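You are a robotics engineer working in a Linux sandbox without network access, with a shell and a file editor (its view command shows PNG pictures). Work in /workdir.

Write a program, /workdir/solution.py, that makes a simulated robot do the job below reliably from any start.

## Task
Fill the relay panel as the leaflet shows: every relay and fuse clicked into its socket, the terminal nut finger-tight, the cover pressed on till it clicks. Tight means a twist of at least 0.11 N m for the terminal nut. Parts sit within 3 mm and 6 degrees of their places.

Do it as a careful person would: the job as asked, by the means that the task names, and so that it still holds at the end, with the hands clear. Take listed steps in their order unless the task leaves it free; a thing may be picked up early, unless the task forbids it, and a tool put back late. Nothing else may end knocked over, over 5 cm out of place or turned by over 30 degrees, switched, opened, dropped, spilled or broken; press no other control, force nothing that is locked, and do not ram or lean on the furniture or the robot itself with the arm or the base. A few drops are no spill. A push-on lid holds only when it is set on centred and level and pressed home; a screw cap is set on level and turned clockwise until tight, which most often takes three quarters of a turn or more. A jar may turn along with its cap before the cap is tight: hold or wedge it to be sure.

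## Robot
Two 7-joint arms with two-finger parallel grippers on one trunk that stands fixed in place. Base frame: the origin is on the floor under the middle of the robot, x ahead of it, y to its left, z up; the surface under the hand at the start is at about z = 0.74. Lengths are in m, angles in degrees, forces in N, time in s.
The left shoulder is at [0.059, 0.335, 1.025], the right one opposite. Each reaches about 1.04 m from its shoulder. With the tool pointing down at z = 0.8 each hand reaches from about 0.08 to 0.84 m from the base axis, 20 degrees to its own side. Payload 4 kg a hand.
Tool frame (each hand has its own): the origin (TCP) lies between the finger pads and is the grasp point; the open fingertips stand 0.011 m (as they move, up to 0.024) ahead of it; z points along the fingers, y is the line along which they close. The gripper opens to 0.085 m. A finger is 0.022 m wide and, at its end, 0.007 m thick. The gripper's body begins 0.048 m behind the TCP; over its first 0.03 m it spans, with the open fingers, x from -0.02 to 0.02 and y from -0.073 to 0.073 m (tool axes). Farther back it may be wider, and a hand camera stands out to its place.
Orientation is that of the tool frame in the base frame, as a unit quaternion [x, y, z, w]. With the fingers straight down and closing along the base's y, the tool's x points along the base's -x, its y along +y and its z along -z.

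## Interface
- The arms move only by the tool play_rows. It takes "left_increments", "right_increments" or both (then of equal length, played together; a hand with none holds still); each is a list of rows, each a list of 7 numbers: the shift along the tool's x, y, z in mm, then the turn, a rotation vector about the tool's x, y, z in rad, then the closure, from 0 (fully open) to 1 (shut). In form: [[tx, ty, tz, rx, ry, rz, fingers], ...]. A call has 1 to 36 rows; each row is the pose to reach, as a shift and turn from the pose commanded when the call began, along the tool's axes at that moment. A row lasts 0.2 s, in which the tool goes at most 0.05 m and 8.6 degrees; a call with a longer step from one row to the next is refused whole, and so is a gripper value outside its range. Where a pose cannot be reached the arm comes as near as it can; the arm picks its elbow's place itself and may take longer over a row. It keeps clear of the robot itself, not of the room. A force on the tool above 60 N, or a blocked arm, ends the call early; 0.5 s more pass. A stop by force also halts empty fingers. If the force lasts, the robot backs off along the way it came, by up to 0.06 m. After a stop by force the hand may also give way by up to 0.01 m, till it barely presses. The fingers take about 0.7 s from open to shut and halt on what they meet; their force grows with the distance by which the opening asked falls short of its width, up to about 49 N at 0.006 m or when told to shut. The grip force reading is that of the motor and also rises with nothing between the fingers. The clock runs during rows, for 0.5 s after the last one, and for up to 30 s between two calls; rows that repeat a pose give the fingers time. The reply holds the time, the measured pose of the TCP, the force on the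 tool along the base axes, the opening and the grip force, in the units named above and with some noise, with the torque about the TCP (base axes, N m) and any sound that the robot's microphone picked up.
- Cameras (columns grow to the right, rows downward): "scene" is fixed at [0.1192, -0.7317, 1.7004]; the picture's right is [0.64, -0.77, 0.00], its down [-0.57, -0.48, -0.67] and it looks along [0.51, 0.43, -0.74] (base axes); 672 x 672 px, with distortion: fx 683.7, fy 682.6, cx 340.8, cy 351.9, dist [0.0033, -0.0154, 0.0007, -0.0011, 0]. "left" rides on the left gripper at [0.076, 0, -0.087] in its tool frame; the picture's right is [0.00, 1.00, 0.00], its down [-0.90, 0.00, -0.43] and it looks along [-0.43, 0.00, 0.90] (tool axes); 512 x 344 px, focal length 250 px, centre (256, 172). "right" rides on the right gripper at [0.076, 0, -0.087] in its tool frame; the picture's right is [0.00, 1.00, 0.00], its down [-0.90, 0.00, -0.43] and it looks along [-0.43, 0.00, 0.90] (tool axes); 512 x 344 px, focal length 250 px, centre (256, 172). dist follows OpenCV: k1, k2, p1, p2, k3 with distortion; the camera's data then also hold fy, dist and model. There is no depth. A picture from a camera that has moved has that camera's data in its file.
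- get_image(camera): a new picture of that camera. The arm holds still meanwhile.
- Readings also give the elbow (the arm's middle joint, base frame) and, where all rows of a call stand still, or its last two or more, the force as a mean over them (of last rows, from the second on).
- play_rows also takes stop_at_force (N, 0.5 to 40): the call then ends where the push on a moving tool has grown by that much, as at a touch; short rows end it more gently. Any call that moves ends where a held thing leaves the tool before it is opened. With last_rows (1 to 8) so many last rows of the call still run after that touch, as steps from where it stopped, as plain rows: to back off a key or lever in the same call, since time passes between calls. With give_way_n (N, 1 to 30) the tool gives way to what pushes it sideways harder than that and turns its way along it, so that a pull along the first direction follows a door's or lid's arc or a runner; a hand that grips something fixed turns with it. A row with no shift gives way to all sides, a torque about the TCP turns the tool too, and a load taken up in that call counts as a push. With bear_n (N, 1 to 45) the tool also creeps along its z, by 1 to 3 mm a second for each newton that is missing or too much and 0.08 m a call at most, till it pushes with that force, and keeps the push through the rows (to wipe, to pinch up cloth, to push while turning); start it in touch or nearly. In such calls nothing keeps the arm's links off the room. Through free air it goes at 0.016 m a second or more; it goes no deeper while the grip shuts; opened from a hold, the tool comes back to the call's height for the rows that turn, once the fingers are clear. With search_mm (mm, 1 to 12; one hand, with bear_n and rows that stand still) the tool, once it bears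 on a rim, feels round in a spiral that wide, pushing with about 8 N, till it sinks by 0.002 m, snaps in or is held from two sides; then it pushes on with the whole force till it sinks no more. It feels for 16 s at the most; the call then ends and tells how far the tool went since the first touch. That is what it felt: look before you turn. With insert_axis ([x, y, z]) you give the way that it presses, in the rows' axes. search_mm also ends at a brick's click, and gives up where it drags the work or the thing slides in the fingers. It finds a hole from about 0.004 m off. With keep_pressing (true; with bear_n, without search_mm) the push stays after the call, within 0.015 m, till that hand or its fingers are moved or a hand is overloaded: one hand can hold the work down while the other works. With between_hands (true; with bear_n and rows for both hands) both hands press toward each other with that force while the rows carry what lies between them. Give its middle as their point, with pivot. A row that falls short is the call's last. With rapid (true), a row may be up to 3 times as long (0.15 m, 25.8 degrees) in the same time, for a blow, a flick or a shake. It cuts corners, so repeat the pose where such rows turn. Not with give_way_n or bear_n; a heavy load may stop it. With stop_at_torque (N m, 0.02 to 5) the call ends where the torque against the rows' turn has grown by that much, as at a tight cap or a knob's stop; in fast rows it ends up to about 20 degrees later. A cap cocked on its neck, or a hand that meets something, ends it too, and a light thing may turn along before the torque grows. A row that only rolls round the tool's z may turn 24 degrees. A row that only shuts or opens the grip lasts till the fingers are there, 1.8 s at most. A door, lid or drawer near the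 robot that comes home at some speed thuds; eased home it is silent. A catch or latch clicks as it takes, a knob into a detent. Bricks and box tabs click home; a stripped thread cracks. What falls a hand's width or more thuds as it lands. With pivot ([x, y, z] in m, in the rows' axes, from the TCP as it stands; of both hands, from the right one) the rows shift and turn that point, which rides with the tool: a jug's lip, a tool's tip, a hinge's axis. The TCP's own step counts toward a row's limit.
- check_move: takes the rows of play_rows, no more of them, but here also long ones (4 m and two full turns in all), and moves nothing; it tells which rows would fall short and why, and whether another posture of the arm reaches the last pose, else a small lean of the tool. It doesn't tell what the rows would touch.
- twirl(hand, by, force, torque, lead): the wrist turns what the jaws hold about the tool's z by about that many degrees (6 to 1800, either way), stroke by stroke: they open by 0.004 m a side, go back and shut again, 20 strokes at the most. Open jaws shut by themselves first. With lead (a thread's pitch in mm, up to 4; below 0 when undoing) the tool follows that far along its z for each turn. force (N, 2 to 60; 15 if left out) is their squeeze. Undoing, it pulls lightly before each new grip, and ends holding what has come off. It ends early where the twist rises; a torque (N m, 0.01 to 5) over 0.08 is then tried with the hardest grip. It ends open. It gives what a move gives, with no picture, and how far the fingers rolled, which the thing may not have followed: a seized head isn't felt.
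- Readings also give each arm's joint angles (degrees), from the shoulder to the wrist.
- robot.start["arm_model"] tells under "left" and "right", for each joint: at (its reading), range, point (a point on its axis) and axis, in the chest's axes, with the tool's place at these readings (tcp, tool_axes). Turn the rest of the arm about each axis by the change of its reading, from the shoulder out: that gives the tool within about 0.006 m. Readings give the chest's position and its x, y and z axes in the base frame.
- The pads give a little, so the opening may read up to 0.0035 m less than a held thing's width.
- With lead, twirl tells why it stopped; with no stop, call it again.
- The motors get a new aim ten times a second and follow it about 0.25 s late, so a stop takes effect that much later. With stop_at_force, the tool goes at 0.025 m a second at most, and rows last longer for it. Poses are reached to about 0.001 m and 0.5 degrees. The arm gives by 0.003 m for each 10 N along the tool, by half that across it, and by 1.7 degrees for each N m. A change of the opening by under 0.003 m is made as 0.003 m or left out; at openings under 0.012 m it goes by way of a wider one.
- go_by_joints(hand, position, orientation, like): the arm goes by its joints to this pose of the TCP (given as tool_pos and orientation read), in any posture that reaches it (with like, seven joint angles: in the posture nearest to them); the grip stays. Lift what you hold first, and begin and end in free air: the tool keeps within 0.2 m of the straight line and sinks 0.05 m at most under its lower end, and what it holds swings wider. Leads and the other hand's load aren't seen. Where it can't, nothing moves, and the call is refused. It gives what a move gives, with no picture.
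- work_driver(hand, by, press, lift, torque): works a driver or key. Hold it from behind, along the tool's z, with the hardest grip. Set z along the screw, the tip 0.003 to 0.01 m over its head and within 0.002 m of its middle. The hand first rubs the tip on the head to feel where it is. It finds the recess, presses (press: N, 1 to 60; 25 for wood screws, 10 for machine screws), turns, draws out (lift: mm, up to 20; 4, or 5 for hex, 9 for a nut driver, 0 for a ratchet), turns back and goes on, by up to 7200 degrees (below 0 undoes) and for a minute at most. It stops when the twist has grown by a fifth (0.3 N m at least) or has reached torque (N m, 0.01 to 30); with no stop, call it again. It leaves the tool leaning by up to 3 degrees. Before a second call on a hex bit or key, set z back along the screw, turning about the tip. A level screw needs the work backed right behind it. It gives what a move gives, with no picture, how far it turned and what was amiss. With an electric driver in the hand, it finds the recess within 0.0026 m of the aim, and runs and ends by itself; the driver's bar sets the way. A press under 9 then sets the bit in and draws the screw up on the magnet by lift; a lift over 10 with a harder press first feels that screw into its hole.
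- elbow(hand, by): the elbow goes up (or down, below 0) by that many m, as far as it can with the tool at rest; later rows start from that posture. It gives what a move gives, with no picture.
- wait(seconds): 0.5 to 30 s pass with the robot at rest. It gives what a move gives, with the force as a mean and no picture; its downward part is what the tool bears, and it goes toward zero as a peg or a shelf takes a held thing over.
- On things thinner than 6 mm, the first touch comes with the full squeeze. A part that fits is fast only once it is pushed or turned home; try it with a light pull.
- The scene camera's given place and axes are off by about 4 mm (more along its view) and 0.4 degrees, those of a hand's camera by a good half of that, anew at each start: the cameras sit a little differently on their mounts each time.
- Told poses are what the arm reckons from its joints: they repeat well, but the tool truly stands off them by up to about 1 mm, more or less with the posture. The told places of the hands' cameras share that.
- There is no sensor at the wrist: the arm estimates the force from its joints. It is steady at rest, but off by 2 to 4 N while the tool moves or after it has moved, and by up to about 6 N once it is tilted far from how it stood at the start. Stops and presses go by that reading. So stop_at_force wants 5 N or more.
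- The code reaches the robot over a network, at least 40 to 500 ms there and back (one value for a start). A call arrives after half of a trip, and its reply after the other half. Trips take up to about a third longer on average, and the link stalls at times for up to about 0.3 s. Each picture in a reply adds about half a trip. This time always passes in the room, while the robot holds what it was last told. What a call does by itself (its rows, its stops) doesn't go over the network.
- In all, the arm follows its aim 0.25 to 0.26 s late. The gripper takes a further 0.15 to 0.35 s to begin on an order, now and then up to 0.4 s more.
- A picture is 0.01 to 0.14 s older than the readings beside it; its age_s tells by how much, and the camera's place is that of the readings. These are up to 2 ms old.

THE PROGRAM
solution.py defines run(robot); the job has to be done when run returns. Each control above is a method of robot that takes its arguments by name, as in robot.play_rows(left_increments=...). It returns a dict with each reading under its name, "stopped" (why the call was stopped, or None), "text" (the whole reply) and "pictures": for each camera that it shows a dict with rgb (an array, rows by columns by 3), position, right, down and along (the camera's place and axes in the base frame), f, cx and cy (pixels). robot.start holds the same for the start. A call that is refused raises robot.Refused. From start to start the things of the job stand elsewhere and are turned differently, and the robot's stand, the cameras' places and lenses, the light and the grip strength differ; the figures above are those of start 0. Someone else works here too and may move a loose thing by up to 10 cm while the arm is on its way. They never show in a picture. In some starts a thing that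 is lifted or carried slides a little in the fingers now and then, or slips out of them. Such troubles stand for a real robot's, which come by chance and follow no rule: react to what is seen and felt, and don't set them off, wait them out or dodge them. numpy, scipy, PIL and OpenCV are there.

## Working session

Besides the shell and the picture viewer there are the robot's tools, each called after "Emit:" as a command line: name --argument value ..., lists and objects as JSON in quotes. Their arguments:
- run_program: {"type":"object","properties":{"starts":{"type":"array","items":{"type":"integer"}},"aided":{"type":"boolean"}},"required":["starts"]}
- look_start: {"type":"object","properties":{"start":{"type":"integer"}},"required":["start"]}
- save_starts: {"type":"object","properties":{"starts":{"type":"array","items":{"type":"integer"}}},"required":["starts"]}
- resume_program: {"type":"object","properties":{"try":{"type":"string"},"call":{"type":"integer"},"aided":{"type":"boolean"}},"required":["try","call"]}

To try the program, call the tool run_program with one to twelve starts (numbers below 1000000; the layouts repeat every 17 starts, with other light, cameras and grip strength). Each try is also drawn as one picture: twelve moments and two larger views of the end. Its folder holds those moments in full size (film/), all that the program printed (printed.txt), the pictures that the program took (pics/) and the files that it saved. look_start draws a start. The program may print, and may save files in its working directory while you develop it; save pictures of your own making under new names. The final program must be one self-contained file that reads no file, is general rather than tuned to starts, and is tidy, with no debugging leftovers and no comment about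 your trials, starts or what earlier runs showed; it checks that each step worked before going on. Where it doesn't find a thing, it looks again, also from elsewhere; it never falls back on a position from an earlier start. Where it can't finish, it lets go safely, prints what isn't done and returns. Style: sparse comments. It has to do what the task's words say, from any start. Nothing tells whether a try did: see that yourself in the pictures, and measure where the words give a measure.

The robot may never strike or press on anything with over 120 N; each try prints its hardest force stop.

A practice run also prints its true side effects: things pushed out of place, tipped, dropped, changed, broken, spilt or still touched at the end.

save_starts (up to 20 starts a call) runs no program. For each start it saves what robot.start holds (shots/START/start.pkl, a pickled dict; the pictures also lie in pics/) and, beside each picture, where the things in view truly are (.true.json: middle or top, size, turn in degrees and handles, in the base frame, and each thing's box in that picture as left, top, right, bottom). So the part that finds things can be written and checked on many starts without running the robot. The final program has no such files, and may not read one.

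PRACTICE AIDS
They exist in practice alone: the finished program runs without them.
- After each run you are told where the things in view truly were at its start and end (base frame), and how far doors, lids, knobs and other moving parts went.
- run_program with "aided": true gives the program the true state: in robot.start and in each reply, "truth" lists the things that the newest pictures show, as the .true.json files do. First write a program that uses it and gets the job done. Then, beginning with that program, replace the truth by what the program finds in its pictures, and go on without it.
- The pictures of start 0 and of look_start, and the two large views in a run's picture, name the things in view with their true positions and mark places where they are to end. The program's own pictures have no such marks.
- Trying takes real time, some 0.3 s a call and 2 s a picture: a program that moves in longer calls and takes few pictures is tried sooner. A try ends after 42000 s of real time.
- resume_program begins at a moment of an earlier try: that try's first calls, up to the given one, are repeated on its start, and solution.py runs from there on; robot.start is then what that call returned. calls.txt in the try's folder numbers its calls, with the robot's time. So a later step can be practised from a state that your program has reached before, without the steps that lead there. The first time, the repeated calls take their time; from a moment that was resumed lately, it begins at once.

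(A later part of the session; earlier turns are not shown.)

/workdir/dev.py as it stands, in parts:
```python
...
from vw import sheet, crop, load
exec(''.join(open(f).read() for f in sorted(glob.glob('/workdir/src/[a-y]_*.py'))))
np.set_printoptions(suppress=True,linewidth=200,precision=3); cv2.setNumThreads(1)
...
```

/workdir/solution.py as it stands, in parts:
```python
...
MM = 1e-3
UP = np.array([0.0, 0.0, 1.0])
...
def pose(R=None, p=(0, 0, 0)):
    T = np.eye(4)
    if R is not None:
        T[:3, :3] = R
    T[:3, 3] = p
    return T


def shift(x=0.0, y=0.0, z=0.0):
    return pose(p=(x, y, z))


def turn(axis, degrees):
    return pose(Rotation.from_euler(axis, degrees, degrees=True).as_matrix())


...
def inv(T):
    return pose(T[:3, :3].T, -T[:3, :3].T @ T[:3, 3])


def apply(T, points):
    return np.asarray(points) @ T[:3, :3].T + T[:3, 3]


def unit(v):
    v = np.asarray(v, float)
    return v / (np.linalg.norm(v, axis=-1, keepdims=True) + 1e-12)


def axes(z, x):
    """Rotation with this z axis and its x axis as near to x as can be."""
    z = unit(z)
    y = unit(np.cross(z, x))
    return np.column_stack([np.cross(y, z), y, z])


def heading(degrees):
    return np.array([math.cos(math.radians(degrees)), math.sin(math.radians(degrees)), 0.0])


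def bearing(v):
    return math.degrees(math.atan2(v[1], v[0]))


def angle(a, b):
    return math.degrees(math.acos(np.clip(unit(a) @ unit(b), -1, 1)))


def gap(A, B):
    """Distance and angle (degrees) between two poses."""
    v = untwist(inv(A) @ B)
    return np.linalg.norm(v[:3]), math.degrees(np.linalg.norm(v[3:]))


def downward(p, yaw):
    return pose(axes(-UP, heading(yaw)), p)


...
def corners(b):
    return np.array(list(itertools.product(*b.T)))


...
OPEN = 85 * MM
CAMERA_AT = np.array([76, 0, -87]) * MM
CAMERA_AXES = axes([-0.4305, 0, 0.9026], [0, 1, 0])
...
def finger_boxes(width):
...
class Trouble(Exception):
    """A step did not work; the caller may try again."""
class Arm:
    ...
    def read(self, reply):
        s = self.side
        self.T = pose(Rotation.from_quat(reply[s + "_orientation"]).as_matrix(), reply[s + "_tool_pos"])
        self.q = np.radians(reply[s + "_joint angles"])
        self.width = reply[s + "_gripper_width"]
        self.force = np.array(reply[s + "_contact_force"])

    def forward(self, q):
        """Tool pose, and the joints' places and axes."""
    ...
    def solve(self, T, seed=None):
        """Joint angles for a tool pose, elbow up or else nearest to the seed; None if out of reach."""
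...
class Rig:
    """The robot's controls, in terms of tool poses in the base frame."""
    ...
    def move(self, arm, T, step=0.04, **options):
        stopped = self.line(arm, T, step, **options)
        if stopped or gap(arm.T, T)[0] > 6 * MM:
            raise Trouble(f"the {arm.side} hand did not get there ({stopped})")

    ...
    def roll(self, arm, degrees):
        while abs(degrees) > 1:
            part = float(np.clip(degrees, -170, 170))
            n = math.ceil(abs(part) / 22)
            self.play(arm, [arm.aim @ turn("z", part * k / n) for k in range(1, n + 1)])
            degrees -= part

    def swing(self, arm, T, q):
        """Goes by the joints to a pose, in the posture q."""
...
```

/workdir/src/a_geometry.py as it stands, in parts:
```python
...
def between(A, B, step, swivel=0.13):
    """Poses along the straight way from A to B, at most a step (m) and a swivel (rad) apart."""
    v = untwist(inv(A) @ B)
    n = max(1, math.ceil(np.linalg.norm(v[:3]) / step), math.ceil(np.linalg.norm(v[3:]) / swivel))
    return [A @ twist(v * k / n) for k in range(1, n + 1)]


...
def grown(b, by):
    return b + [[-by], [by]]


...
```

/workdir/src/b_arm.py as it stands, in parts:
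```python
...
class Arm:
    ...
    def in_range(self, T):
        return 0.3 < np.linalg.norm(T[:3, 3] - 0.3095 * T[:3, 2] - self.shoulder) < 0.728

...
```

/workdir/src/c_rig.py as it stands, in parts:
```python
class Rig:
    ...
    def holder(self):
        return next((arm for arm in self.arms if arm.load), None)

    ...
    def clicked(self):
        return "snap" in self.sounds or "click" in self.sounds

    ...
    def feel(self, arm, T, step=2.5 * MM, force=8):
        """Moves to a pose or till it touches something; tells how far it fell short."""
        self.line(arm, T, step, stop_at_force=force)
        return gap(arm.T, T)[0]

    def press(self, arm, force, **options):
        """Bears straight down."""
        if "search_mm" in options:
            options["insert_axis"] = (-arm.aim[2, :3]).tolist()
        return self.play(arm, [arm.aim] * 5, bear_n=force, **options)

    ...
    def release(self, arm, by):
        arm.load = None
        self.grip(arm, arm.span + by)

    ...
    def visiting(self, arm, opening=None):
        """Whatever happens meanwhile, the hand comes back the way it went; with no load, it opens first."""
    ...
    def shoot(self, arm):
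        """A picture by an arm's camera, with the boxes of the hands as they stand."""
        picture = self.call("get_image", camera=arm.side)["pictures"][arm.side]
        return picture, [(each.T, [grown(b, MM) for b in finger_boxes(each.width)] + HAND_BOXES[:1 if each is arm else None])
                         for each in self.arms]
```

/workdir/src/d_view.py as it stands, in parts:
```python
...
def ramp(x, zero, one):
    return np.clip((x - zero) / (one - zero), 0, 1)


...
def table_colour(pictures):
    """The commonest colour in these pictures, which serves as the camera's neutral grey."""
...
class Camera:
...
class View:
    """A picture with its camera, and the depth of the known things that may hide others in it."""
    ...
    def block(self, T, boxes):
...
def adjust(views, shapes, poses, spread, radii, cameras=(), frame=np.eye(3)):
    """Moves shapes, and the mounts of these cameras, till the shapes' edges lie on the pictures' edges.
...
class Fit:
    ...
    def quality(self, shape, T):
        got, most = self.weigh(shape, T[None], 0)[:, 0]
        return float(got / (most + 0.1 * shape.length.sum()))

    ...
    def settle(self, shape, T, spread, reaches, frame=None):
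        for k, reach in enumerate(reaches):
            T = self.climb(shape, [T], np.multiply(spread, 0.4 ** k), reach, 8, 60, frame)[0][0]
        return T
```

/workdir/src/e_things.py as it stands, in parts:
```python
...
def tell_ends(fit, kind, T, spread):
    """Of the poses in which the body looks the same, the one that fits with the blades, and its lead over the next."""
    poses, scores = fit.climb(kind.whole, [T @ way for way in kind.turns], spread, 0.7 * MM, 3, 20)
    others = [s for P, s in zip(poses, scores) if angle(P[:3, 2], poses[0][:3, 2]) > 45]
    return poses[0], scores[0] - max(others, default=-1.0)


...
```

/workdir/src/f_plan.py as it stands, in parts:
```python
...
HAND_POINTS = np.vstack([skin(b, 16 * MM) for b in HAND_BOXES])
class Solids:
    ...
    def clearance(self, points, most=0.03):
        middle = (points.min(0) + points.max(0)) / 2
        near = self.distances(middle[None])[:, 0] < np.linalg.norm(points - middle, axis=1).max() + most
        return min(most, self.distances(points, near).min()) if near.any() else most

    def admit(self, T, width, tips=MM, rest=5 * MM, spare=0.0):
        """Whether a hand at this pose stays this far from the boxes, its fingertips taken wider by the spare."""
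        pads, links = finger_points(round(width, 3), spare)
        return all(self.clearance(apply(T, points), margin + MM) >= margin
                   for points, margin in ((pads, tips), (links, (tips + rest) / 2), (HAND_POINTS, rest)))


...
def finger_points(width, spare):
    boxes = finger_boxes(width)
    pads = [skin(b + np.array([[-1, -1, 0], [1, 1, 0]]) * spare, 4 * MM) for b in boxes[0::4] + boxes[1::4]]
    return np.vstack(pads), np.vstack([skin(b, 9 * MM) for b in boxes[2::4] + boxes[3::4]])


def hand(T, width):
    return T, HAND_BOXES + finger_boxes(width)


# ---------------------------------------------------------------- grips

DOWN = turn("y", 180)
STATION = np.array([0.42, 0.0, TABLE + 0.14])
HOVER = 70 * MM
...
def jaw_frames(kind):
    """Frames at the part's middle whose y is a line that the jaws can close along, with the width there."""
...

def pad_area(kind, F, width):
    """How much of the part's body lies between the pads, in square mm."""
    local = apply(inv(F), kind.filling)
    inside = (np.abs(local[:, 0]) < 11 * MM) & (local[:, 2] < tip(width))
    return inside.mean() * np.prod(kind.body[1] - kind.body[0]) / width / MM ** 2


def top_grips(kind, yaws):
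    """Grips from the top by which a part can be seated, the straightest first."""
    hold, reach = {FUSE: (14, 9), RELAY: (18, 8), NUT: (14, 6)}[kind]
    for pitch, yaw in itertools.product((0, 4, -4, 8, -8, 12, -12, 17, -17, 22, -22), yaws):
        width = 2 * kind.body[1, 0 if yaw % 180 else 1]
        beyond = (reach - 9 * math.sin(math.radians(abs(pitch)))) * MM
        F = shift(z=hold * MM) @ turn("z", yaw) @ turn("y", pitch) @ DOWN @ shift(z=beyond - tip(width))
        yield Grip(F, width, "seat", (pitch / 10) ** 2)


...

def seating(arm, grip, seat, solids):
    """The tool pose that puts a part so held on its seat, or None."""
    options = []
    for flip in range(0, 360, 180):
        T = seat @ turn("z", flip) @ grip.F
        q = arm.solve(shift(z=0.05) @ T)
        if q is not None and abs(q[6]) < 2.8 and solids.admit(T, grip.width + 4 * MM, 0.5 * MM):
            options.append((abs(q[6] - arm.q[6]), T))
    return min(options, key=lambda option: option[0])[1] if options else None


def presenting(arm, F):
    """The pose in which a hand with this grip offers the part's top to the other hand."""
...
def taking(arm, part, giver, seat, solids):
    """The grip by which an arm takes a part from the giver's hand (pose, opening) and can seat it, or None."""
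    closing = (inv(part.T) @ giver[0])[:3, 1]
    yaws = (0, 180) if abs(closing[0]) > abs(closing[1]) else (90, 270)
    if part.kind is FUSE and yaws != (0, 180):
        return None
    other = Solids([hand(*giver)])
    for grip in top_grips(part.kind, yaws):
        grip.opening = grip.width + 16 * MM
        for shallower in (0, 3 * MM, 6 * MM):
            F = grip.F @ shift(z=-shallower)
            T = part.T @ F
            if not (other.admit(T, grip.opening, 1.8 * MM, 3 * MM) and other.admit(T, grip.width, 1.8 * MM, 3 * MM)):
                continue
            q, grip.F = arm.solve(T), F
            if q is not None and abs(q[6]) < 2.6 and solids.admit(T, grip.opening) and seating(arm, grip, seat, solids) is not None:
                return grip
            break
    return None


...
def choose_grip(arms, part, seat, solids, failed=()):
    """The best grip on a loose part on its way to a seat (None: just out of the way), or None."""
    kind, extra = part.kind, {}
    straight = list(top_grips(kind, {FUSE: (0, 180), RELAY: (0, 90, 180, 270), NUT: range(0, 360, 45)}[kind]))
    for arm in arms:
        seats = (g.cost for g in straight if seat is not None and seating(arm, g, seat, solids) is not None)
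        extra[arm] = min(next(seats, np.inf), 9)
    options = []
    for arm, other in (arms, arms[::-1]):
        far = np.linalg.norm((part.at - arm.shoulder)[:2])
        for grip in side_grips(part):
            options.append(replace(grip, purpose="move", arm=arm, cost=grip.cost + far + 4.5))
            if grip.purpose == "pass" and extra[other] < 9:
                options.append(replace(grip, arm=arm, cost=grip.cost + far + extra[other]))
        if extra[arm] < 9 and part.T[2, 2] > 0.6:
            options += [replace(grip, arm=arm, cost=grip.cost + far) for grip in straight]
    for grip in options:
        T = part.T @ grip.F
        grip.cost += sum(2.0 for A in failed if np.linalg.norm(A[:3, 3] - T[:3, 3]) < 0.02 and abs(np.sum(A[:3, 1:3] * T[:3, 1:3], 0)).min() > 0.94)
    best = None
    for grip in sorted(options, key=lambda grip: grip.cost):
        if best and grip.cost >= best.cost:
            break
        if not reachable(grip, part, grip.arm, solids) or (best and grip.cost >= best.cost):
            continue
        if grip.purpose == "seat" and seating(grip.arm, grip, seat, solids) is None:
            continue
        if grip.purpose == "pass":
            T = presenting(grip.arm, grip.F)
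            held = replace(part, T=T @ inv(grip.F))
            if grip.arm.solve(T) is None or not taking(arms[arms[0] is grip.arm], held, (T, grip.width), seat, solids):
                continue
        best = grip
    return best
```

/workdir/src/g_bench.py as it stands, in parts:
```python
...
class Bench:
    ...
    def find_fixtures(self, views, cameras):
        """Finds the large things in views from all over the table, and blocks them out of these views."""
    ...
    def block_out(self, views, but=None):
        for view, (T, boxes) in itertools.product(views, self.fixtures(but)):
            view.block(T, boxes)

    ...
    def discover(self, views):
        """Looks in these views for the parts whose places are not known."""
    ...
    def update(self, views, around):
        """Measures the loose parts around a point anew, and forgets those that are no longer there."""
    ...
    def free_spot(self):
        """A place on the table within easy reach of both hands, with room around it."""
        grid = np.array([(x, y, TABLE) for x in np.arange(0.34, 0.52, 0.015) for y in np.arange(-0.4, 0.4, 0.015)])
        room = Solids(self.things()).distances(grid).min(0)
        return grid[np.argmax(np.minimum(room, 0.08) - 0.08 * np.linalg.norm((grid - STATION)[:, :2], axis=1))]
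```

```bash
cd /workdir && python - <<'E'
def sub(f,a,b):
    s=open(f).read(); assert s.count(a)==1,(f,a,s.count(a)); open(f,'w').write(s.replace(a,b))
f='/workdir/src/f_plan.py'
sub(f,'''# ---------------------------------------------------------------- grips
''','''def is_clear(solids, arm, poses):
    """Whether a hand and its load pass through these poses; they may come near things only at the ends."""
    groups = [*finger_points(round(arm.width, 3), 0.0), HAND_POINTS]
    groups += [apply(arm.load.T, arm.load.kind.skin)] if arm.load else []
    rooms = (min(solids.clearance(apply(T, points)) for points in groups) for T in [poses[0], poses[-1], *poses[1:-1]])
    first, last = next(rooms), next(rooms)
    way = np.cumsum([np.dot(gap(A, B), (1, MM)) for A, B in zip(poses, poses[1:])])
    needed = np.minimum(0.02, np.minimum(first + 0.15 * way, last + 0.15 * (way[-1] - way))) - 2 * MM
    return all(room >= max(need, min(first, last, 2 * MM) - MM) for room, need in zip(rooms, needed))


def straight(A, B):
    return [A, *between(A, B, 0.015)]


def joint_path(arm, q):
    """The poses of a move by the joints, or None if it sags or strays."""
    count = max(2, math.ceil(np.abs(q - arm.q).max() / 0.05))
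    poses = [arm.forward(arm.q + (q - arm.q) * k / count)[0] for k in range(count + 1)]
    places = np.array([T[:3, 3] for T in poses])
    strays = np.linalg.norm(places - np.linspace(places[0], places[-1], count + 1), axis=1).max() > 0.18
    return None if strays or places[:, 2].min() < places[[0, -1], 2].min() - 0.04 else poses


def raised(T, height):
    rise = max(0.0, height - T[2, 3])
    return shift(-rise * ramp(T[0, 3], 0.55, 0.8) * 0.6, 0, rise) @ T


def sighting(eye, yaw, lean=0.0, toward=0.0):
    """The pose of a hand that points down, but for a lean, with its camera at this place."""
    R = Rotation.from_rotvec(np.cross(heading(toward), UP) * math.radians(lean)).as_matrix() @ axes(-UP, heading(yaw))
    return pose(R, np.array(eye) - R @ CAMERA_AT)


def survey_poses(arm):
    s = arm.sign
    return [sighting((x, s * y, z), s * yaw, lean, s * toward) for x, y, z, yaw, lean, toward in [
        (0.40, 0.40, 1.08, -170, 0, 0), (0.38, 0.12, 1.08, -170, 0, 0), (0.56, 0.05, 1.05, -150, 25, 0),
        (0.58, 0.36, 1.07, -170, 25, 0), (0.56, 0.42, 1.08, -90, 0, 0), (0.56, 0.22, 1.08, -90, 0, 0),
        (0.56, 0.02, 1.08, -90, 0, 0), (0.52, 0.08, 1.08, 0, 0, 0), (0.54, 0.40, 1.08, 0, 0, 0),
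        (0.58, 0.36, 1.08, 90, 0, 0), (0.56, 0.14, 1.0, 90, 0, 0)]]


def viewpoints(arm, hover, point, solids, width, count=2, scale=1.0):
    """Poses near a hover pose from which the hand's camera sees a point from other sides."""
    q, options, chosen = arm.solve(hover), [], [hover]
    for x, y, z in itertools.product((0, -40, -75), (-70, -35, 0, 35, 70), (0, -35)):
        T = hover @ shift(x * scale * MM, y * scale * MM, z * MM)
        T[2, 3] = max(T[2, 3], hover[2, 3] - 0.01)
        eye = apply(T, CAMERA_AT)
        ray = (point - eye) @ T[:3, :3] @ CAMERA_AXES
        if ((np.abs(ray[:2]) < ray[2] * np.array([0.8, 0.52])).all() and solids.admit(T, width, 0.015, 0.012)
                and solids.clearance(np.linspace(point, eye, 20)[2:]) > 0 and arm.solve(T, q) is not None):
            options.append(T)
    for _ in range(min(count, len(options))):
        chosen.append(max(options, key=lambda T: min(angle(*(apply(A, CAMERA_AT) - point for A in (T, C))) for C in chosen)))
    return chosen[::-1]


# ---------------------------------------------------------------- grips
''')
sub(f,'''def pad_area(''','''def squared(part, width):
    """A part's pose in the tool frame once jaws at this opening have centred it; None if it cannot be that wide."""
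    frames = [A for A, size in jaw_frames(part.kind) if abs(size - width) < 2.2 * MM and abs((part.T @ A)[1, 1]) > 0.7]
    if not frames:
        return None
    A = max(frames, key=lambda A: abs((part.T @ A)[1, 1]))
    J = part.T @ A
    R = Rotation.align_vectors([[0, np.sign(J[1, 1]), 0]], [J[:3, 1]])[0].as_matrix()
    return pose(R @ J[:3, :3], J[:3, 3] * (1, 0, 1)) @ inv(shift(*NUT.middle) if part.kind is NUT else A)


def pad_area(''')
sub(f,'''    for pitch, yaw in itertools.product((0, 4, -4, 8, -8, 12, -12, 17, -17, 22, -22), yaws):
''','''    for pitch, yaw in itertools.product((0,) if kind is NUT else (0, 4, -4, 8, -8, 12, -12, 17, -17, 22, -22), yaws):
''')
sub(f,'''def seating(arm, grip, seat, solids):
    """The tool pose that puts a part so held on its seat, or None."""
    options = []
    for flip in range(0, 360, 180):
        T = seat @ turn("z", flip) @ grip.F
        q = arm.solve(shift(z=0.05) @ T)
        if q is not None and abs(q[6]) < 2.8 and solids.admit(T, grip.width + 4 * MM, 0.5 * MM):
            options.append((abs(q[6] - arm.q[6]), T))
''','''def seating(arm, F, width, seat, solids):
    """The tool pose that puts a part so held on its seat, or None."""
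    options = []
    for flip in (0, 180) if angle(F[:3, 2], -UP) < 28 else ():
        T = seat @ turn("z", flip) @ F
        q = arm.solve(shift(z=0.05) @ T)
        if q is not None and abs(q[6]) < 2.8 and solids.admit(T, width + 4 * MM, 0.5 * MM):
            options.append((abs(q[6]) + 0.5 * abs(q[6] - arm.q[6]), T))
''')
sub(f,'''            if q is not None and abs(q[6]) < 2.6 and solids.admit(T, grip.opening) and seating(arm, grip, seat, solids) is not None:
                return grip
''','''            if (q is not None and abs(q[6]) < 2.6 and solids.admit(T, grip.opening)
                    and seating(arm, F, grip.width, seat, solids) is not None):
                return grip
''')
sub(f,'''        seats = (g.cost for g in straight if seat is not None and seating(arm, g, seat, solids) is not None)
''','''        seats = (g.cost for g in from_top if seat is not None and seating(arm, g.F, g.width, seat, solids) is not None)
''')
sub(f,'''    straight = list(top_grips(''','''    from_top = list(top_grips(''')
sub(f,'''for grip in straight]''','''for grip in from_top]''')
sub(f,'''        grip.cost += sum(2.0 for A in failed if np.linalg.norm(A[:3, 3] - T[:3, 3]) < 0.02 and abs(np.sum(A[:3, 1:3] * T[:3, 1:3], 0)).min() > 0.94)
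''','''        grip.cost += 0.07 * (3 - np.sum(grip.arm.aim[:3, :3] * T[:3, :3]))
        grip.cost += sum(2.0 for A in failed if np.linalg.norm(A[:3, 3] - T[:3, 3]) < 0.02
                         and abs(np.sum(A[:3, 1:3] * T[:3, 1:3], 0)).min() > 0.94)
''')
sub(f,'''        if grip.purpose == "seat" and seating(grip.arm, grip, seat, solids) is None:''','''        if grip.purpose == "seat" and kind is not NUT and seating(grip.arm, grip.F, grip.width, seat, solids) is None:''')
open(f,'a').write('''

def resting(arm, spot, solids):
    """The tool pose that lets the hand's load rest at a spot, lying flat (the nut: standing), or None."""
    part = arm.load
    faces = {RELAY: [(1, 0, 0), (-1, 0, 0), (0, 1, 0), (0, -1, 0)], FUSE: [(0, 1, 0), (0, -1, 0)], NUT: [UP], COVER: [UP]}
    up = min(np.array(faces[part.kind]) @ part.T[:3, :3].T, key=lambda v: v[2])
    lean = math.radians(min(angle(up, -UP), 50))
    up = math.sin(lean) * unit(up * (1, 1, 0)) - math.cos(lean) * UP
    points = np.vstack([apply(part.T, part.kind.tips), HAND_POINTS,
                        *(corners(b) for width in (arm.span, arm.span + 0.012) for b in finger_boxes(width))])
    options = []
    for yaw in range(0, 360, 30):
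        T = turn("z", yaw) @ pose(axes(up, (0, 1, 0.1)).T)
        T[:3, 3] = spot - apply(T, part.at) * (1, 1, 0) + (1.5 * MM - apply(T, points)[:, 2].min()) * UP
        q = arm.solve(T)
        if q is not None and arm.solve(shift(z=0.05) @ T, q) is not None and solids.admit(T, arm.span + 0.012, 0.0):
            options.append((np.abs(q - arm.q).max() + 0.5 * abs(q[6]), T))
    return min(options, key=lambda option: option[0])[1] if options else None
''')
E
cat > src/h_job.py <<'E'


# ---------------------------------------------------------------- moving and looking

class Worker:
    def __init__(self, robot):
        self.rig, self.bench = Rig(robot), Bench()
        self.random = np.random.default_rng(1)

    def solids(self, arm, but=None):
        """All that an arm has to keep clear of, the other hand included."""
        other = self.rig.other(arm)
        load = [(other.T @ other.load.T, other.load.kind.boxes)] if other.load else []
        return self.bench.solids(but, [hand(other.T, other.width), *load])

    def travel(self, arm, T, detour=True):
        """Goes to a pose by the lowest way that is clear."""
        rig, solids = self.rig, self.solids(arm)
        near = np.less(gap(arm.aim, T), (0.2, 25)).all() and arm.solve(T, arm.q) is not None
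        if near and is_clear(solids, arm, straight(arm.aim, T)):
            return rig.move(arm, T)
        goal = arm.solve(T)
        if goal is None:
            raise Trouble(f"a pose is out of the {arm.side} arm's reach")
        for height in (0, 0.87, 0.91, 0.96, 1.02, 1.09):
            start, end = raised(arm.aim, height), raised(T, height)
            if gap(start, arm.aim)[0] > 0.01 and arm.in_range(start) and is_clear(solids, arm, straight(arm.aim, start)):
                rig.move(arm, start)
            q = arm.solve(end, goal)
            if q is None:
                continue
            degrees = arm.spin * math.degrees(np.clip(q[6], -2, 2) - arm.q[6])
            sweep = [arm.aim @ turn("z", a) for a in np.linspace(0, degrees, 30)]
            if abs(degrees) > 45 and is_clear(solids, arm, [*sweep, *sweep[-2::-4], arm.aim]):
                rig.roll(arm, degrees)
            path = joint_path(arm, q)
            if path and is_clear(solids, arm, path + straight(end, T)):
                try:
                    rig.swing(arm, end, q)
                except Refusal:
                    continue
                return rig.move(arm, T) if gap(end, T)[0] > 0.1 * MM else None
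        if not detour:
            raise Trouble(f"the {arm.side} arm finds no clear way")
        self.travel(arm, downward((0.42, arm.sign * 0.3, 1.0), bearing(T[:3, 0])), False)
        return self.travel(arm, T, False)

    def park(self, arm):
        place = np.array([0.30, arm.sign * 0.55, 1.0])
        if np.linalg.norm(arm.T[:3, 3] - place) > 0.03:
            q = arm.solve(downward(place, 0))
            q[6] = np.clip(arm.q[6], -1.9, 1.9)
            self.travel(arm, arm.forward(q)[0])

    def go(self, arm, T):
        self.park(self.rig.other(arm))
        self.travel(arm, T)

    def develop(self, arm, shot):
        picture, hands = shot
        view = View(picture, arm.camera)
        for T, boxes in hands:
            view.block(T, boxes)
        return view

    def look(self, arm, but=None):
        view = self.develop(arm, self.rig.shoot(arm))
        self.bench.block_out([view], but)
        return view

    def look_around(self, arm, hover, point, width, but=None, **spread):
        """Views of a point from several sides; the hand ends at the hover pose."""
        views = []
        self.park(self.rig.other(arm))
        for T in viewpoints(arm, hover, point, self.solids(arm), width, **spread):
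            self.travel(arm, T)
            self.rig.grip(arm, width)
            views.append(self.look(arm, but))
        return views

    def survey(self):
        """Looks over the whole table with both hands' cameras, from other places each time."""
        rig, bench, views = self.rig, self.bench, []
        offset = self.random.uniform(-1, 1, 3) * (0.04, 0.05, 0.02) * (rig.arms[0].camera is not None)
        for arm in rig.arms[::-1]:
            shots = []
            rig.grip(arm, OPEN)
            for T in survey_poses(arm):
                if arm.solve(shift(*offset) @ T) is not None:
                    self.go(arm, shift(*offset) @ T)
                    shots.append(rig.shoot(arm))
            arm.camera = arm.camera or Camera(table_colour([picture for picture, _ in shots]))
            views += [self.develop(arm, shot) for shot in shots]
        bench.find_fixtures(views, [arm.camera for arm in rig.arms])
        bench.loose = []
        bench.discover(views)

    def search_near(self, point):
        """Looks for missing parts around a point."""
        arm = min(self.rig.arms, key=lambda arm: np.linalg.norm(arm.shoulder - point))
        point = np.array([np.clip(point[0], 0.38, 0.72), np.clip(point[1], -0.55, 0.55), TABLE])
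        for yaw in (0, -90 * arm.sign):
            missing = self.bench.missing()
            views = self.look_around(arm, downward(point + 0.17 * UP, yaw), point, OPEN, count=3, scale=1.5)
            self.bench.discover(views)
            if self.bench.missing() != missing:
                return

    def look_at_load(self, arm, holder):
        """A view by an arm's camera, placed in the frame of the tool that holds a load."""
        view = self.look(arm)
        view.told = inv(holder.T) @ view.told
        return view

    def measure_load(self, arm, views, ends=True):
        """Finds how the load sits between the pads."""
        part = arm.load
        fit = Fit(views, part.colour, part.at)
        T = fit.settle(part.kind.bare, part.T, (3, 0.3, 3, 0.3, 7, 0.3), (2 * MM, 0.7 * MM))
        if ends:
            T, part.lead = tell_ends(fit, part.kind, T, (0.5, 0.3, 0.5, 0.3, 1, 0.3))
        T = fit.settle(part.kind.whole, T, (1, 0.3, 1, 0.3, 2.5, 0.3), (0.7 * MM, 0))
        part.quality = fit.quality(part.kind.bare, T)
        T = squared(replace(part, T=T), arm.span)
        part.T = part.T if T is None else T
E
cat > src/i_steps.py <<'E'


# ---------------------------------------------------------------- the job

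class Job(Worker):
    def __init__(self, robot):
        super().__init__(robot)
        self.failed = []
        self.measured = False

    def close_on(self, arm, part):
        """Shuts the fingers on a part (pose in the base frame); gives it as a load if the opening fits it."""
        self.rig.grip(arm, 0)
        load = replace(part, T=inv(arm.T) @ part.T)
        load.T = squared(load, arm.width)
        if load.T is None:
            raise Trouble(f"the fingers did not get the {part.name} (opening {arm.width / MM:.0f} mm)")
        arm.span = arm.width
        return load

    def plan(self, part, seat):
        return choose_grip(self.rig.arms, part, seat, self.bench.solids(part), self.failed)

    def pick(self, part, grip, seat):
        """Measures a part from near, chooses the grip anew, and lifts it."""
        rig, bench = self.rig, self.bench
        for _ in range(3):
            arm, hover, before = grip.arm, part.T @ grip.F @ shift(z=-HOVER), part.at
            bench.update(self.look_around(arm, hover, part.at, grip.opening), part.at)
            if part not in bench.loose:
                rig.lost_at = before
                raise Trouble(f"the {part.name} is not where it was seen")
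            grip = self.plan(part, seat)
            if grip is None:
                raise Trouble(f"there is no room to grip the {part.name}")
            if grip.arm is arm and np.linalg.norm(part.at - before) < 0.015:
                break
        arm, T = grip.arm, part.T @ grip.F
        self.go(arm, T @ shift(z=-HOVER))
        rig.grip(arm, grip.opening)
        self.failed.append(T)
        with rig.visiting(arm, grip.opening):
            rig.move(arm, T @ shift(z=-0.035), 0.02)
            if rig.feel(arm, T) > 2.5 * MM:
                raise Trouble(f"the fingers met something on their way to the {part.name}")
            arm.load = self.close_on(arm, part)
            bench.loose.remove(part)
            out = part.T[:3, 2] if part.T[2, 2] > 0.9 else UP
            rig.move(arm, shift(*0.02 * out) @ arm.aim, 0.01)
        self.failed.pop()
        self.measured = grip.purpose == "seat"
        if grip.purpose == "move":
            self.lay_down(arm)

    def lay_down(self, arm):
        rig = self.rig
        T = resting(arm, self.bench.free_spot(), self.bench.solids())
        if T is None:
            raise Trouble(f"there is no place to put the {arm.load.name} down")
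        self.go(arm, shift(z=0.05) @ T)
        with rig.visiting(arm):
            rig.move(arm, shift(z=0.015) @ T, 0.02)
            rig.feel(arm, T, 1.5 * MM, 6)
            self.bench.loose.append(replace(arm.load, T=arm.T @ arm.load.T))
            rig.release(arm, 0.012)

    def fetch(self, kind, colour, seat):
        """Picks up such a part, or else does what brings that nearer: looks for it, or makes room."""
        rig, bench = self.rig, self.bench
        parts = [part for part in bench.loose if (part.kind, part.colour) == (kind, colour)]
        if not parts:
            near, rig.lost_at = rig.lost_at, None
            return self.survey() if near is None else self.search_near(near)
        plans = [(grip, part) for part in parts if (grip := self.plan(part, seat))]
        if plans:
            grip, part = min(plans, key=lambda plan: plan[0].cost - 2 * plan[1].quality)
            return self.pick(part, grip, seat)
        for part, other in sorted(itertools.product(parts, bench.loose), key=lambda pair: np.linalg.norm(pair[0].at - pair[1].at)):
            if other is not part and np.linalg.norm(other.at - part.at) < 0.06 and (grip := self.plan(other, None)):
                return self.pick(other, grip, None)
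        raise Trouble(f"the {parts[0].name} cannot be gripped")

    def hand_over(self, giver, seat):
        """The other hand takes the part by its top."""
        rig, taker = self.rig, self.rig.other(giver)

        def choose():
            part = replace(giver.load, T=giver.T @ giver.load.T)
            grip = taking(taker, part, (giver.T, giver.span), seat, self.bench.solids())
            if grip is None:
                raise Trouble(f"the {part.name} cannot be handed over as it is held")
            return part, grip, part.T @ grip.F

        self.go(giver, presenting(giver, inv(giver.load.T)))
        views = [self.look_at_load(giver, giver)]
        self.measure_load(giver, views, False)
        part, grip, T = choose()
        self.travel(taker, T @ shift(z=-0.075))
        rig.grip(taker, grip.opening)
        views.append(self.look_at_load(taker, giver))
        rig.move(taker, T @ shift(-0.045, 0, -0.06))
        views.append(self.look_at_load(taker, giver))
        self.measure_load(giver, views)
        part, grip, T = choose()
        self.travel(taker, T @ shift(z=-0.045))
        with rig.visiting(taker, grip.opening):
            rig.move(taker, T @ shift(z=-0.025), 0.02)
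            if rig.feel(taker, T) > 2.5 * MM:
                raise Trouble(f"the fingers met something on their way to the {part.name}")
            taker.load = self.close_on(taker, part)
            try:
                rig.release(giver, 0.018)
            finally:
                rig.move(giver, giver.aim @ shift(z=-0.06), 0.02)
            self.measure_load(taker, [self.look_at_load(arm, taker) for arm in (giver, taker)])
        self.measured = True

    def examine(self, arm):
        """Shows a part that is held by its top to the other hand's camera."""
        other = self.rig.other(arm)
        T = shift(*STATION) @ turn("x", -arm.sign * 45) @ downward((0, 0, 0), 0) @ shift(z=-20 * MM)
        self.go(arm, T)
        eye = shift(*apply(T, arm.load.at)) @ turn("x", arm.sign * 45) @ downward((0, 0, 0), 90 * arm.sign)
        self.travel(other, eye @ shift(z=-0.085))
        self.rig.grip(other, 0.05)
        self.measure_load(arm, [self.look_at_load(each, arm) for each in (other, arm)])
        self.measured = True

    def line_up(self, arm, place):
        """Hovers with the load over its place on the panel; gives the tool pose at which it sits there."""
        bench, part = self.bench, arm.load
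        T = seating(arm, inv(part.T), arm.span, bench.panel @ place, bench.solids())
        self.go(arm, shift(z=0.05) @ T)
        view = self.look_at_load(arm, arm)
        trial = replace(part)
        fit = Fit([view], part.colour, part.at)
        trial.T = fit.settle(part.kind.bare, part.T, (2, 0, 2, 0, 5, 0), (1.5 * MM, 0.6 * MM, 0))
        gain = fit.quality(part.kind.bare, trial.T) - fit.quality(part.kind.bare, part.T)
        moved = np.linalg.norm(apply(trial.T, part.kind.tips) - apply(part.T, part.kind.tips), axis=1).max()
        self.note(gain=gain, moved=moved, q=fit.quality(part.kind.bare, trial.T))  # dev
        if gain > 0.15 and moved > 2.5 * MM and not self.doubted:
            self.measured, self.doubted = False, True
            raise Trouble(f"the {part.name} has slid in the fingers")
        self.doubted = False
        view.block(part.T, [grown(b, 2 * MM) for b in part.kind.boxes])
        view.told = arm.T @ view.told
        panel, = adjust([view], [PANEL], [bench.panel], (1.5, 1.5, 0, 0, 0, 0.2), (4, 3, 2, 2, 1.5, 1.5))
        return panel @ inv(bench.panel) @ T

    def insert(self, arm, place):
        """Presses a relay or fuse into its socket till it clicks."""
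        rig, part = self.rig, arm.load
        T = self.line_up(arm, place)
        self.measured, rig.sounds = False, ""
        with rig.visiting(arm):
            rig.move(arm, shift(z=0.025) @ T, 0.02)
            rig.move(arm, shift(z=0.015) @ T, 5 * MM)
            if rig.feel(arm, T, MM, 6) > 0.0145:
                raise Trouble(f"the {part.name} met something over its socket")
            rig.press(arm, 45, search_mm=4)
            if not rig.clicked() and arm.T[2, 3] - T[2, 3] < 7 * MM:
                rig.press(arm, 45)
            if not rig.clicked():
                raise Trouble(f"the {part.name} did not click into its socket")
            self.bench.seated.append(replace(part, T=self.bench.panel @ place))
            rig.release(arm, 7 * MM if part.kind is FUSE else 4 * MM)
            rig.move(arm, shift(z=0.03) @ arm.aim, 0.015)

    def screw_on(self, arm, place):
        raise Trouble("not written")

    def fit(self, kind, colour, place, attempts):
        """Takes such a part step by step to its place on the panel; tells whether it got there."""
        rig, bench, count, setbacks = self.rig, self.bench, len(self.bench.seated), 0
        seat = bench.panel @ place
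        for _ in range(attempts):
            arm = rig.holder()
            try:
                if arm is None:
                    setbacks = 0
                    self.fetch(kind, colour, seat)
                elif setbacks > 2 or (arm.load.kind, arm.load.colour) != (kind, colour):
                    self.lay_down(arm)
                elif seating(arm, inv(arm.load.T), arm.span, seat, bench.solids()) is not None:
                    if not self.measured:
                        self.examine(arm)
                    else:
                        (self.screw_on if kind is NUT else self.insert)(arm, place)
                elif kind is NUT or angle(arm.load.T[:3, 2], -UP) < 60:
                    self.lay_down(arm)
                else:
                    self.hand_over(arm, seat)
            except Trouble as trouble:
                print(f"{trouble}; trying again")
                setbacks += 1
            if len(bench.seated) > count:
                return True
        return False

    def work(self):
        self.doubted = False
        self.survey()
        for row, (x, colours) in enumerate(ROWS):
            for y, colour in zip(COLUMNS, colours.split()):
                place = shift(x * MM, y * MM, SOCKET_TOP * MM) @ turn("z", 90)
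                if not self.fit(FUSE if row else RELAY, colour, place, 12):
                    print("not done", row, colour)
                    if self.rig.holder():
                        self.lay_down(self.rig.holder())
        for arm in self.rig.arms:
            self.park(arm)


def run(robot):
    Job(robot).work()
E
cat > src/z_dev.py <<'E'


# ======== development tracing
import pickle, time, traceback, builtins
LIMIT = None
class Stop(BaseException): pass
class Recorder:
    def __init__(s, robot):
        s.r, s.start, s.Refused, s.log, s.truth, s.clock = robot, robot.start, robot.Refused, [], {}, 0.0
        s.last = None
    def __getattr__(s, name):
        def call(**kw):
            try: r = getattr(s.r, name)(**kw)
            except s.Refused as x:
                s.log.append((name, kw, str(x))); log('REFUSED', name, str(x)[:150]); raise
            k = dict(r); k['pictures'] = {c: {a: b for a, b in p.items() if a != 'rgb'} for c, p in (r.get('pictures') or {}).items()}
            s.log.append((name, kw, k)); s.clock = r.get('clock', s.clock)
            if name == 'get_image': s.last = r.get('truth')
            heard = [l for l in r['text'].splitlines() if l.startswith('heard')]
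            if r.get('stopped') or heard: log('  .', name, (r.get('stopped') or '')[:110], *heard)
            return r
        return call
REC = None; LOG = None; DEPTH = [0]
def log(*a):
    LOG.write(f'{len(REC.log):4d} {REC.clock:6.1f} ' + ' ' * DEPTH[0] + ' '.join(str(x) for x in a) + '\n'); LOG.flush()
def print(*a): log('!!', *a)
def versus(part, T=None):
    T = part.T if T is None else T
    c = apply(T, [0, 0, {RELAY: .007, FUSE: .0055, NUT: .0095, COVER: .0385}[part.kind]])
    ts = [t for t in REC.last or [] if part.kind.name in t['name'] and (part.kind in (NUT, COVER) or part.colour in t['name'])]
    out = f'{part.name} at {np.round(c, 3)} q{part.quality:.2f} l{part.lead:.2f} tilt{angle(T[:3, 2], UP):.0f}'
    if ts:
        t = min(ts, key=lambda t: np.linalg.norm(c - t['centre'])); out += f" err {np.round((c - t['centre']) * 1e3, 1)} t{t.get('tilt')}"
    return out
def traced(cls, name, before=None, after=None):
    f = getattr(cls, name)
    def g(self, *a, **k):
        if before: log(name, before(self, *a, **k))
        DEPTH[0] += 1
        try: r = f(self, *a, **k)
        finally: DEPTH[0] -= 1
        if after and (text := after(self, r, *a, **k)): log(name, '->', text)
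        return r
    setattr(cls, name, g)
def gtext(g, part): return g and f'{g.arm.side} {g.purpose} c{g.cost:.1f} w{g.width * 1e3:.0f} o{g.opening * 1e3:.0f} lean{angle((part.T @ g.F)[:3, 2], -UP):.0f}'
def trace():
    Worker.note = lambda s, **k: log('note', *(f'{a}={np.round(b, 4)}' for a, b in k.items()))
    traced(Worker, 'survey', lambda s: '', lambda s, r: f'missing {[(k.name, c) for k, c in s.bench.missing().elements()]}')
    traced(Worker, 'search_near', lambda s, p: np.round(p, 3), lambda s, r, p: f'missing {[(k.name, c) for k, c in s.bench.missing().elements()]}')
    traced(Worker, 'measure_load', None, lambda s, r, arm, *a, **k: versus(arm.load, arm.T @ arm.load.T) + f' in hand {np.round(arm.load.at * 1e3, 1)} {angle(arm.load.T[:3, 2], -UP):.1f}')
    traced(Job, 'plan', None, lambda s, g, part, seat: f'{versus(part)} {gtext(g, part)}')
    traced(Job, 'pick', lambda s, p, g, seat: p.name)
    traced(Job, 'close_on', None, lambda s, r, arm, part: f'{arm.width * 1e3:.1f} F{arm.force}')
    for n in ('hand_over', 'lay_down', 'examine', 'insert', 'screw_on'): traced(Job, n, lambda s, arm, *a: arm.side)
    def lined(s, T, arm, place):
        s.T_seat = T; return f'correction {np.round((T[:3, 3] - arm.aim[:3, 3] + [0, 0, .05]) * 1e3, 1)}'
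    traced(Job, 'line_up', None, lined)
    traced(Rig, 'feel', None, lambda s, r, arm, T, *a: r > .0012 and f'short {r * 1e3:.1f} {np.round((arm.T[:3, 3] - T[:3, 3]) * 1e3, 1)}')
    traced(Rig, 'press', None, lambda s, r, arm, *a, **k: f'off {np.round((arm.T[:3, 3] - JOB.T_seat[:3, 3]) * 1e3, 1)} F{arm.force}')
    def fit0(s, kind, colour, *a):
        if LIMIT is not None and len(s.bench.seated) >= LIMIT: raise Stop()
        return f'==== {colour} {kind.name}'
    traced(Job, 'fit', fit0)
JOB = None
def run(robot, path='log.txt'):
    global REC, LOG, JOB
    REC, LOG, t0 = Recorder(robot), open(path, 'w'), time.time()
    trace(); JOB = Job(REC)
    try: JOB.work()
    except Stop: pass
    except Exception: log(traceback.format_exc()); builtins.print(traceback.format_exc()[-400:])
    finally:
        if path == 'log.txt': pickle.dump((robot.start, REC.log), open('record.pkl', 'wb'))
    builtins.print(f'seated {len(JOB.bench.seated)} clock {REC.clock:.0f} real {time.time() - t0:.0f} cpu {time.process_time():.0f}')
E
cat > build.py <<'E'
import glob,sys,re
final='final' in sys.argv
s=''.join(open(f).read() for f in sorted(glob.glob('/workdir/src/[a-y]_*.py' if final else '/workdir/src/[a-z]_*.py')))
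if final: s=''.join(l for l in s.splitlines(True) if not l.rstrip().endswith('# dev'))
for a in sys.argv[1:]:
    if '=' in a:
        k=a.split('=')[0]; s,n=re.subn(rf'(?m)^{k} = .*$',a.replace('=',' = ',1),s); assert n==1
compile(s,'solution.py','exec'); open('/workdir/solution.py','w').write(s); print(len(s.splitlines()),'lines')
E
python build.py LIMIT=2
```

```text
1677 lines
```

Emit:
run_program --starts '[0,1,2]' --aided true

```text
start 0: the program ran to its end; ended at 390 s after 210 calls; force stops 0; side effects: none; picture: runs/008_start0/film.png
truly, at the start (base frame, m): grey panel relay middle [0.786, 0.255, 0.754], turned -151.0 degrees; black panel relay middle [0.662, -0.042, 0.757], turned -90.0 degrees; purple panel relay middle [0.441, -0.132, 0.754], turned -14.0 degrees; black panel relay middle [0.735, -0.028, 0.754], turned 83.0 degrees; grey panel relay middle [0.496, -0.269, 0.754], turned 67.0 degrees; green thirty amp fuse middle [0.599, 0.232, 0.75], turned 144.0 degrees; blue sixty amp fuse middle [0.412, 0.003, 0.744], turned -109.0 degrees; yellow twenty amp fuse middle [0.337, 0.069, 0.744], turned 70.0 degrees; red fifty amp fuse middle [0.744, 0.116, 0.744], turned -66.0 degrees; orange forty amp fuse middle [0.6, 0.291, 0.744], turned -126.0 degrees; red fifty amp fuse middle [0.511, 0.034, 0.748], turned 38.0 degrees; yellow twenty amp fuse middle [0.742, 0.043, 0.744], turned -41.0 degrees; orange forty amp fuse middle [0.507, 0.256, 0.744], turned -105.0 degrees; green thirty amp fuse middle [0.46, -0.04, 0.744], turned -160.0 degrees; blue sixty amp fuse middle [0.442, 0.134, 0.744], turned 96.0 degrees; terminal nut middle [0.439, -0.379, 0.749], turned 174.0 degrees
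truly, at the end (base frame, m): grey panel relay middle [0.666, -0.104, 0.79], turned 90.0 degrees; black panel relay middle [0.662, -0.042, 0.757], turned -90.0 degrees; purple panel relay middle [0.441, -0.132, 0.754], turned -14.0 degrees; black panel relay middle [0.666, -0.15, 0.79], turned 90.0 degrees; grey panel relay middle [0.473, -0.2, 0.754], turned 68.0 degrees; green thirty amp fuse middle [0.599, 0.232, 0.75], turned 144.0 degrees; blue sixty amp fuse middle [0.412, 0.003, 0.744], turned -109.0 degrees; orange forty amp fuse middle [0.6, 0.291, 0.744], turned -126.0 degrees; red fifty amp fuse middle [0.511, 0.034, 0.748], turned 38.0 degrees; yellow twenty amp fuse middle [0.742, 0.043, 0.744], turned -41.0 degrees; orange forty amp fuse middle [0.507, 0.256, 0.744], turned -105.0 degrees; green thirty amp fuse middle [0.46, -0.04, 0.744], turned -160.0 degrees; blue sixty amp fuse middle [0.442, 0.134, 0.744], turned 96.0 degrees; terminal nut middle [0.439, -0.379, 0.749], turned 174.0 degrees; relay panel cover middle [0.629, -0.576, 0.778], turned -104.0 degrees; relay panel leaflet middle [0.893, -0.218, 0.873], turned -90.0 degrees
seated 2 clock 390 real 308 cpu 16

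start 1: the program ran to its end; ended at 398 s after 200 calls; force stops 0; side effects: pressed on wallx- with the arm or base; picture: runs/008_start1/film.png
truly, at the start (base frame, m): grey panel relay middle [0.759, 0.406, 0.754], turned -154.0 degrees; black panel relay middle [0.676, 0.57, 0.754], turned -76.0 degrees; purple panel relay middle [0.747, 0.531, 0.754], turned 173.0 degrees; black panel relay middle [0.431, 0.477, 0.754], turned 156.0 degrees; grey panel relay middle [0.721, 0.063, 0.756], turned -97.0 degrees; green thirty amp fuse middle [0.423, 0.066, 0.744], turned 111.0 degrees; blue sixty amp fuse middle [0.578, 0.216, 0.749], turned -48.0 degrees; yellow twenty amp fuse middle [0.503, 0.301, 0.744], turned -66.0 degrees; red fifty amp fuse middle [0.415, 0.197, 0.744], turned -134.0 degrees; orange forty amp fuse middle [0.662, 0.504, 0.744], turned 116.0 degrees; red fifty amp fuse middle [0.383, 0.379, 0.744], turned 72.0 degrees; yellow twenty amp fuse middle [0.73, 0.204, 0.744], turned 104.0 degrees; orange forty amp fuse middle [0.397, 0.137, 0.744], turned 131.0 degrees; green thirty amp fuse middle [0.573, 0.268, 0.765], turned -31.0 degrees; blue sixty amp fuse middle [0.729, 0.15, 0.744], turned 39.0 degrees; terminal nut middle [0.462, -0.128, 0.749], turned -159.0 degrees
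truly, at the end (base frame, m): grey panel relay middle [0.759, 0.406, 0.754], turned -154.0 degrees; black panel relay middle [0.676, 0.57, 0.754], turned -76.0 degrees; purple panel relay middle [0.747, 0.531, 0.754], turned 173.0 degrees; black panel relay middle [0.666, 0.1, 0.79], turned 90.0 degrees; grey panel relay middle [0.666, 0.146, 0.79], turned -90.0 degrees; green thirty amp fuse middle [0.423, 0.066, 0.744], turned 111.0 degrees; blue sixty amp fuse middle [0.578, 0.216, 0.749], turned -48.0 degrees; yellow twenty amp fuse middle [0.503, 0.301, 0.744], turned -66.0 degrees; red fifty amp fuse middle [0.415, 0.197, 0.744], turned -134.0 degrees; orange forty amp fuse middle [0.662, 0.504, 0.744], turned 116.0 degrees; red fifty amp fuse middle [0.383, 0.379, 0.744], turned 72.0 degrees; yellow twenty amp fuse middle [0.73, 0.204, 0.744], turned 104.0 degrees; orange forty amp fuse middle [0.397, 0.137, 0.744], turned 131.0 degrees; green thirty amp fuse middle [0.573, 0.268, 0.765], turned -31.0 degrees; blue sixty amp fuse middle [0.729, 0.15, 0.744], turned 39.0 degrees; terminal nut middle [0.462, -0.128, 0.749], turned -159.0 degrees
seated 2 clock 397 real 289 cpu 17

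start 2: the program ran to its end; ended at 339 s after 168 calls; force stops 0; side effects: none; picture: runs/008_start2/film.png
truly, at the start (base frame, m): grey panel relay middle [0.375, 0.297, 0.754], turned -74.0 degrees; black panel relay middle [0.507, 0.121, 0.757], turned 178.0 degrees; purple panel relay middle [0.807, 0.237, 0.754], turned -14.0 degrees; black panel relay middle [0.389, 0.037, 0.754], turned 143.0 degrees; grey panel relay middle [0.476, 0.027, 0.754], turned -117.0 degrees; green thirty amp fuse middle [0.705, 0.242, 0.751], turned 38.0 degrees; blue sixty amp fuse middle [0.766, 0.175, 0.744], turned 119.0 degrees; yellow twenty amp fuse middle [0.438, 0.279, 0.744], turned -41.0 degrees; red fifty amp fuse middle [0.403, -0.123, 0.744], turned 36.0 degrees; orange forty amp fuse middle [0.472, -0.11, 0.744], turned 53.0 degrees; red fifty amp fuse middle [0.421, 0.373, 0.744], turned 97.0 degrees; yellow twenty amp fuse middle [0.605, 0.354, 0.744], turned 4.0 degrees; orange forty amp fuse middle [0.759, 0.084, 0.744], turned -120.0 degrees; green thirty amp fuse middle [0.37, 0.142, 0.744], turned 56.0 degrees; blue sixty amp fuse middle [0.763, -0.06, 0.744], turned 53.0 degrees; terminal nut middle [0.451, -0.423, 0.749], turned 17.0 degrees
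truly, at the end (base frame, m): grey panel relay middle [0.375, 0.297, 0.754], turned -74.0 degrees; black panel relay middle [0.507, 0.121, 0.757], turned 178.0 degrees; purple panel relay middle [0.807, 0.237, 0.754], turned -14.0 degrees; black panel relay middle [0.666, -0.049, 0.79], turned 90.0 degrees; grey panel relay middle [0.666, -0.004, 0.79], turned 90.0 degrees; green thirty amp fuse middle [0.705, 0.242, 0.751], turned 38.0 degrees; blue sixty amp fuse middle [0.766, 0.175, 0.744], turned 119.0 degrees; yellow twenty amp fuse middle [0.438, 0.279, 0.744], turned -41.0 degrees; red fifty amp fuse middle [0.403, -0.123, 0.744], turned 36.0 degrees; orange forty amp fuse middle [0.472, -0.11, 0.744], turned 53.0 degrees; red fifty amp fuse middle [0.421, 0.373, 0.744], turned 97.0 degrees; yellow twenty amp fuse middle [0.605, 0.354, 0.744], turned 4.0 degrees; orange forty amp fuse middle [0.759, 0.084, 0.744], turned -120.0 degrees; green thirty amp fuse middle [0.37, 0.142, 0.744], turned 56.0 degrees; blue sixty amp fuse middle [0.763, -0.06, 0.744], turned 53.0 degrees; terminal nut middle [0.451, -0.423, 0.749], turned 17.0 degrees
seated 2 clock 339 real 263 cpu 15
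```

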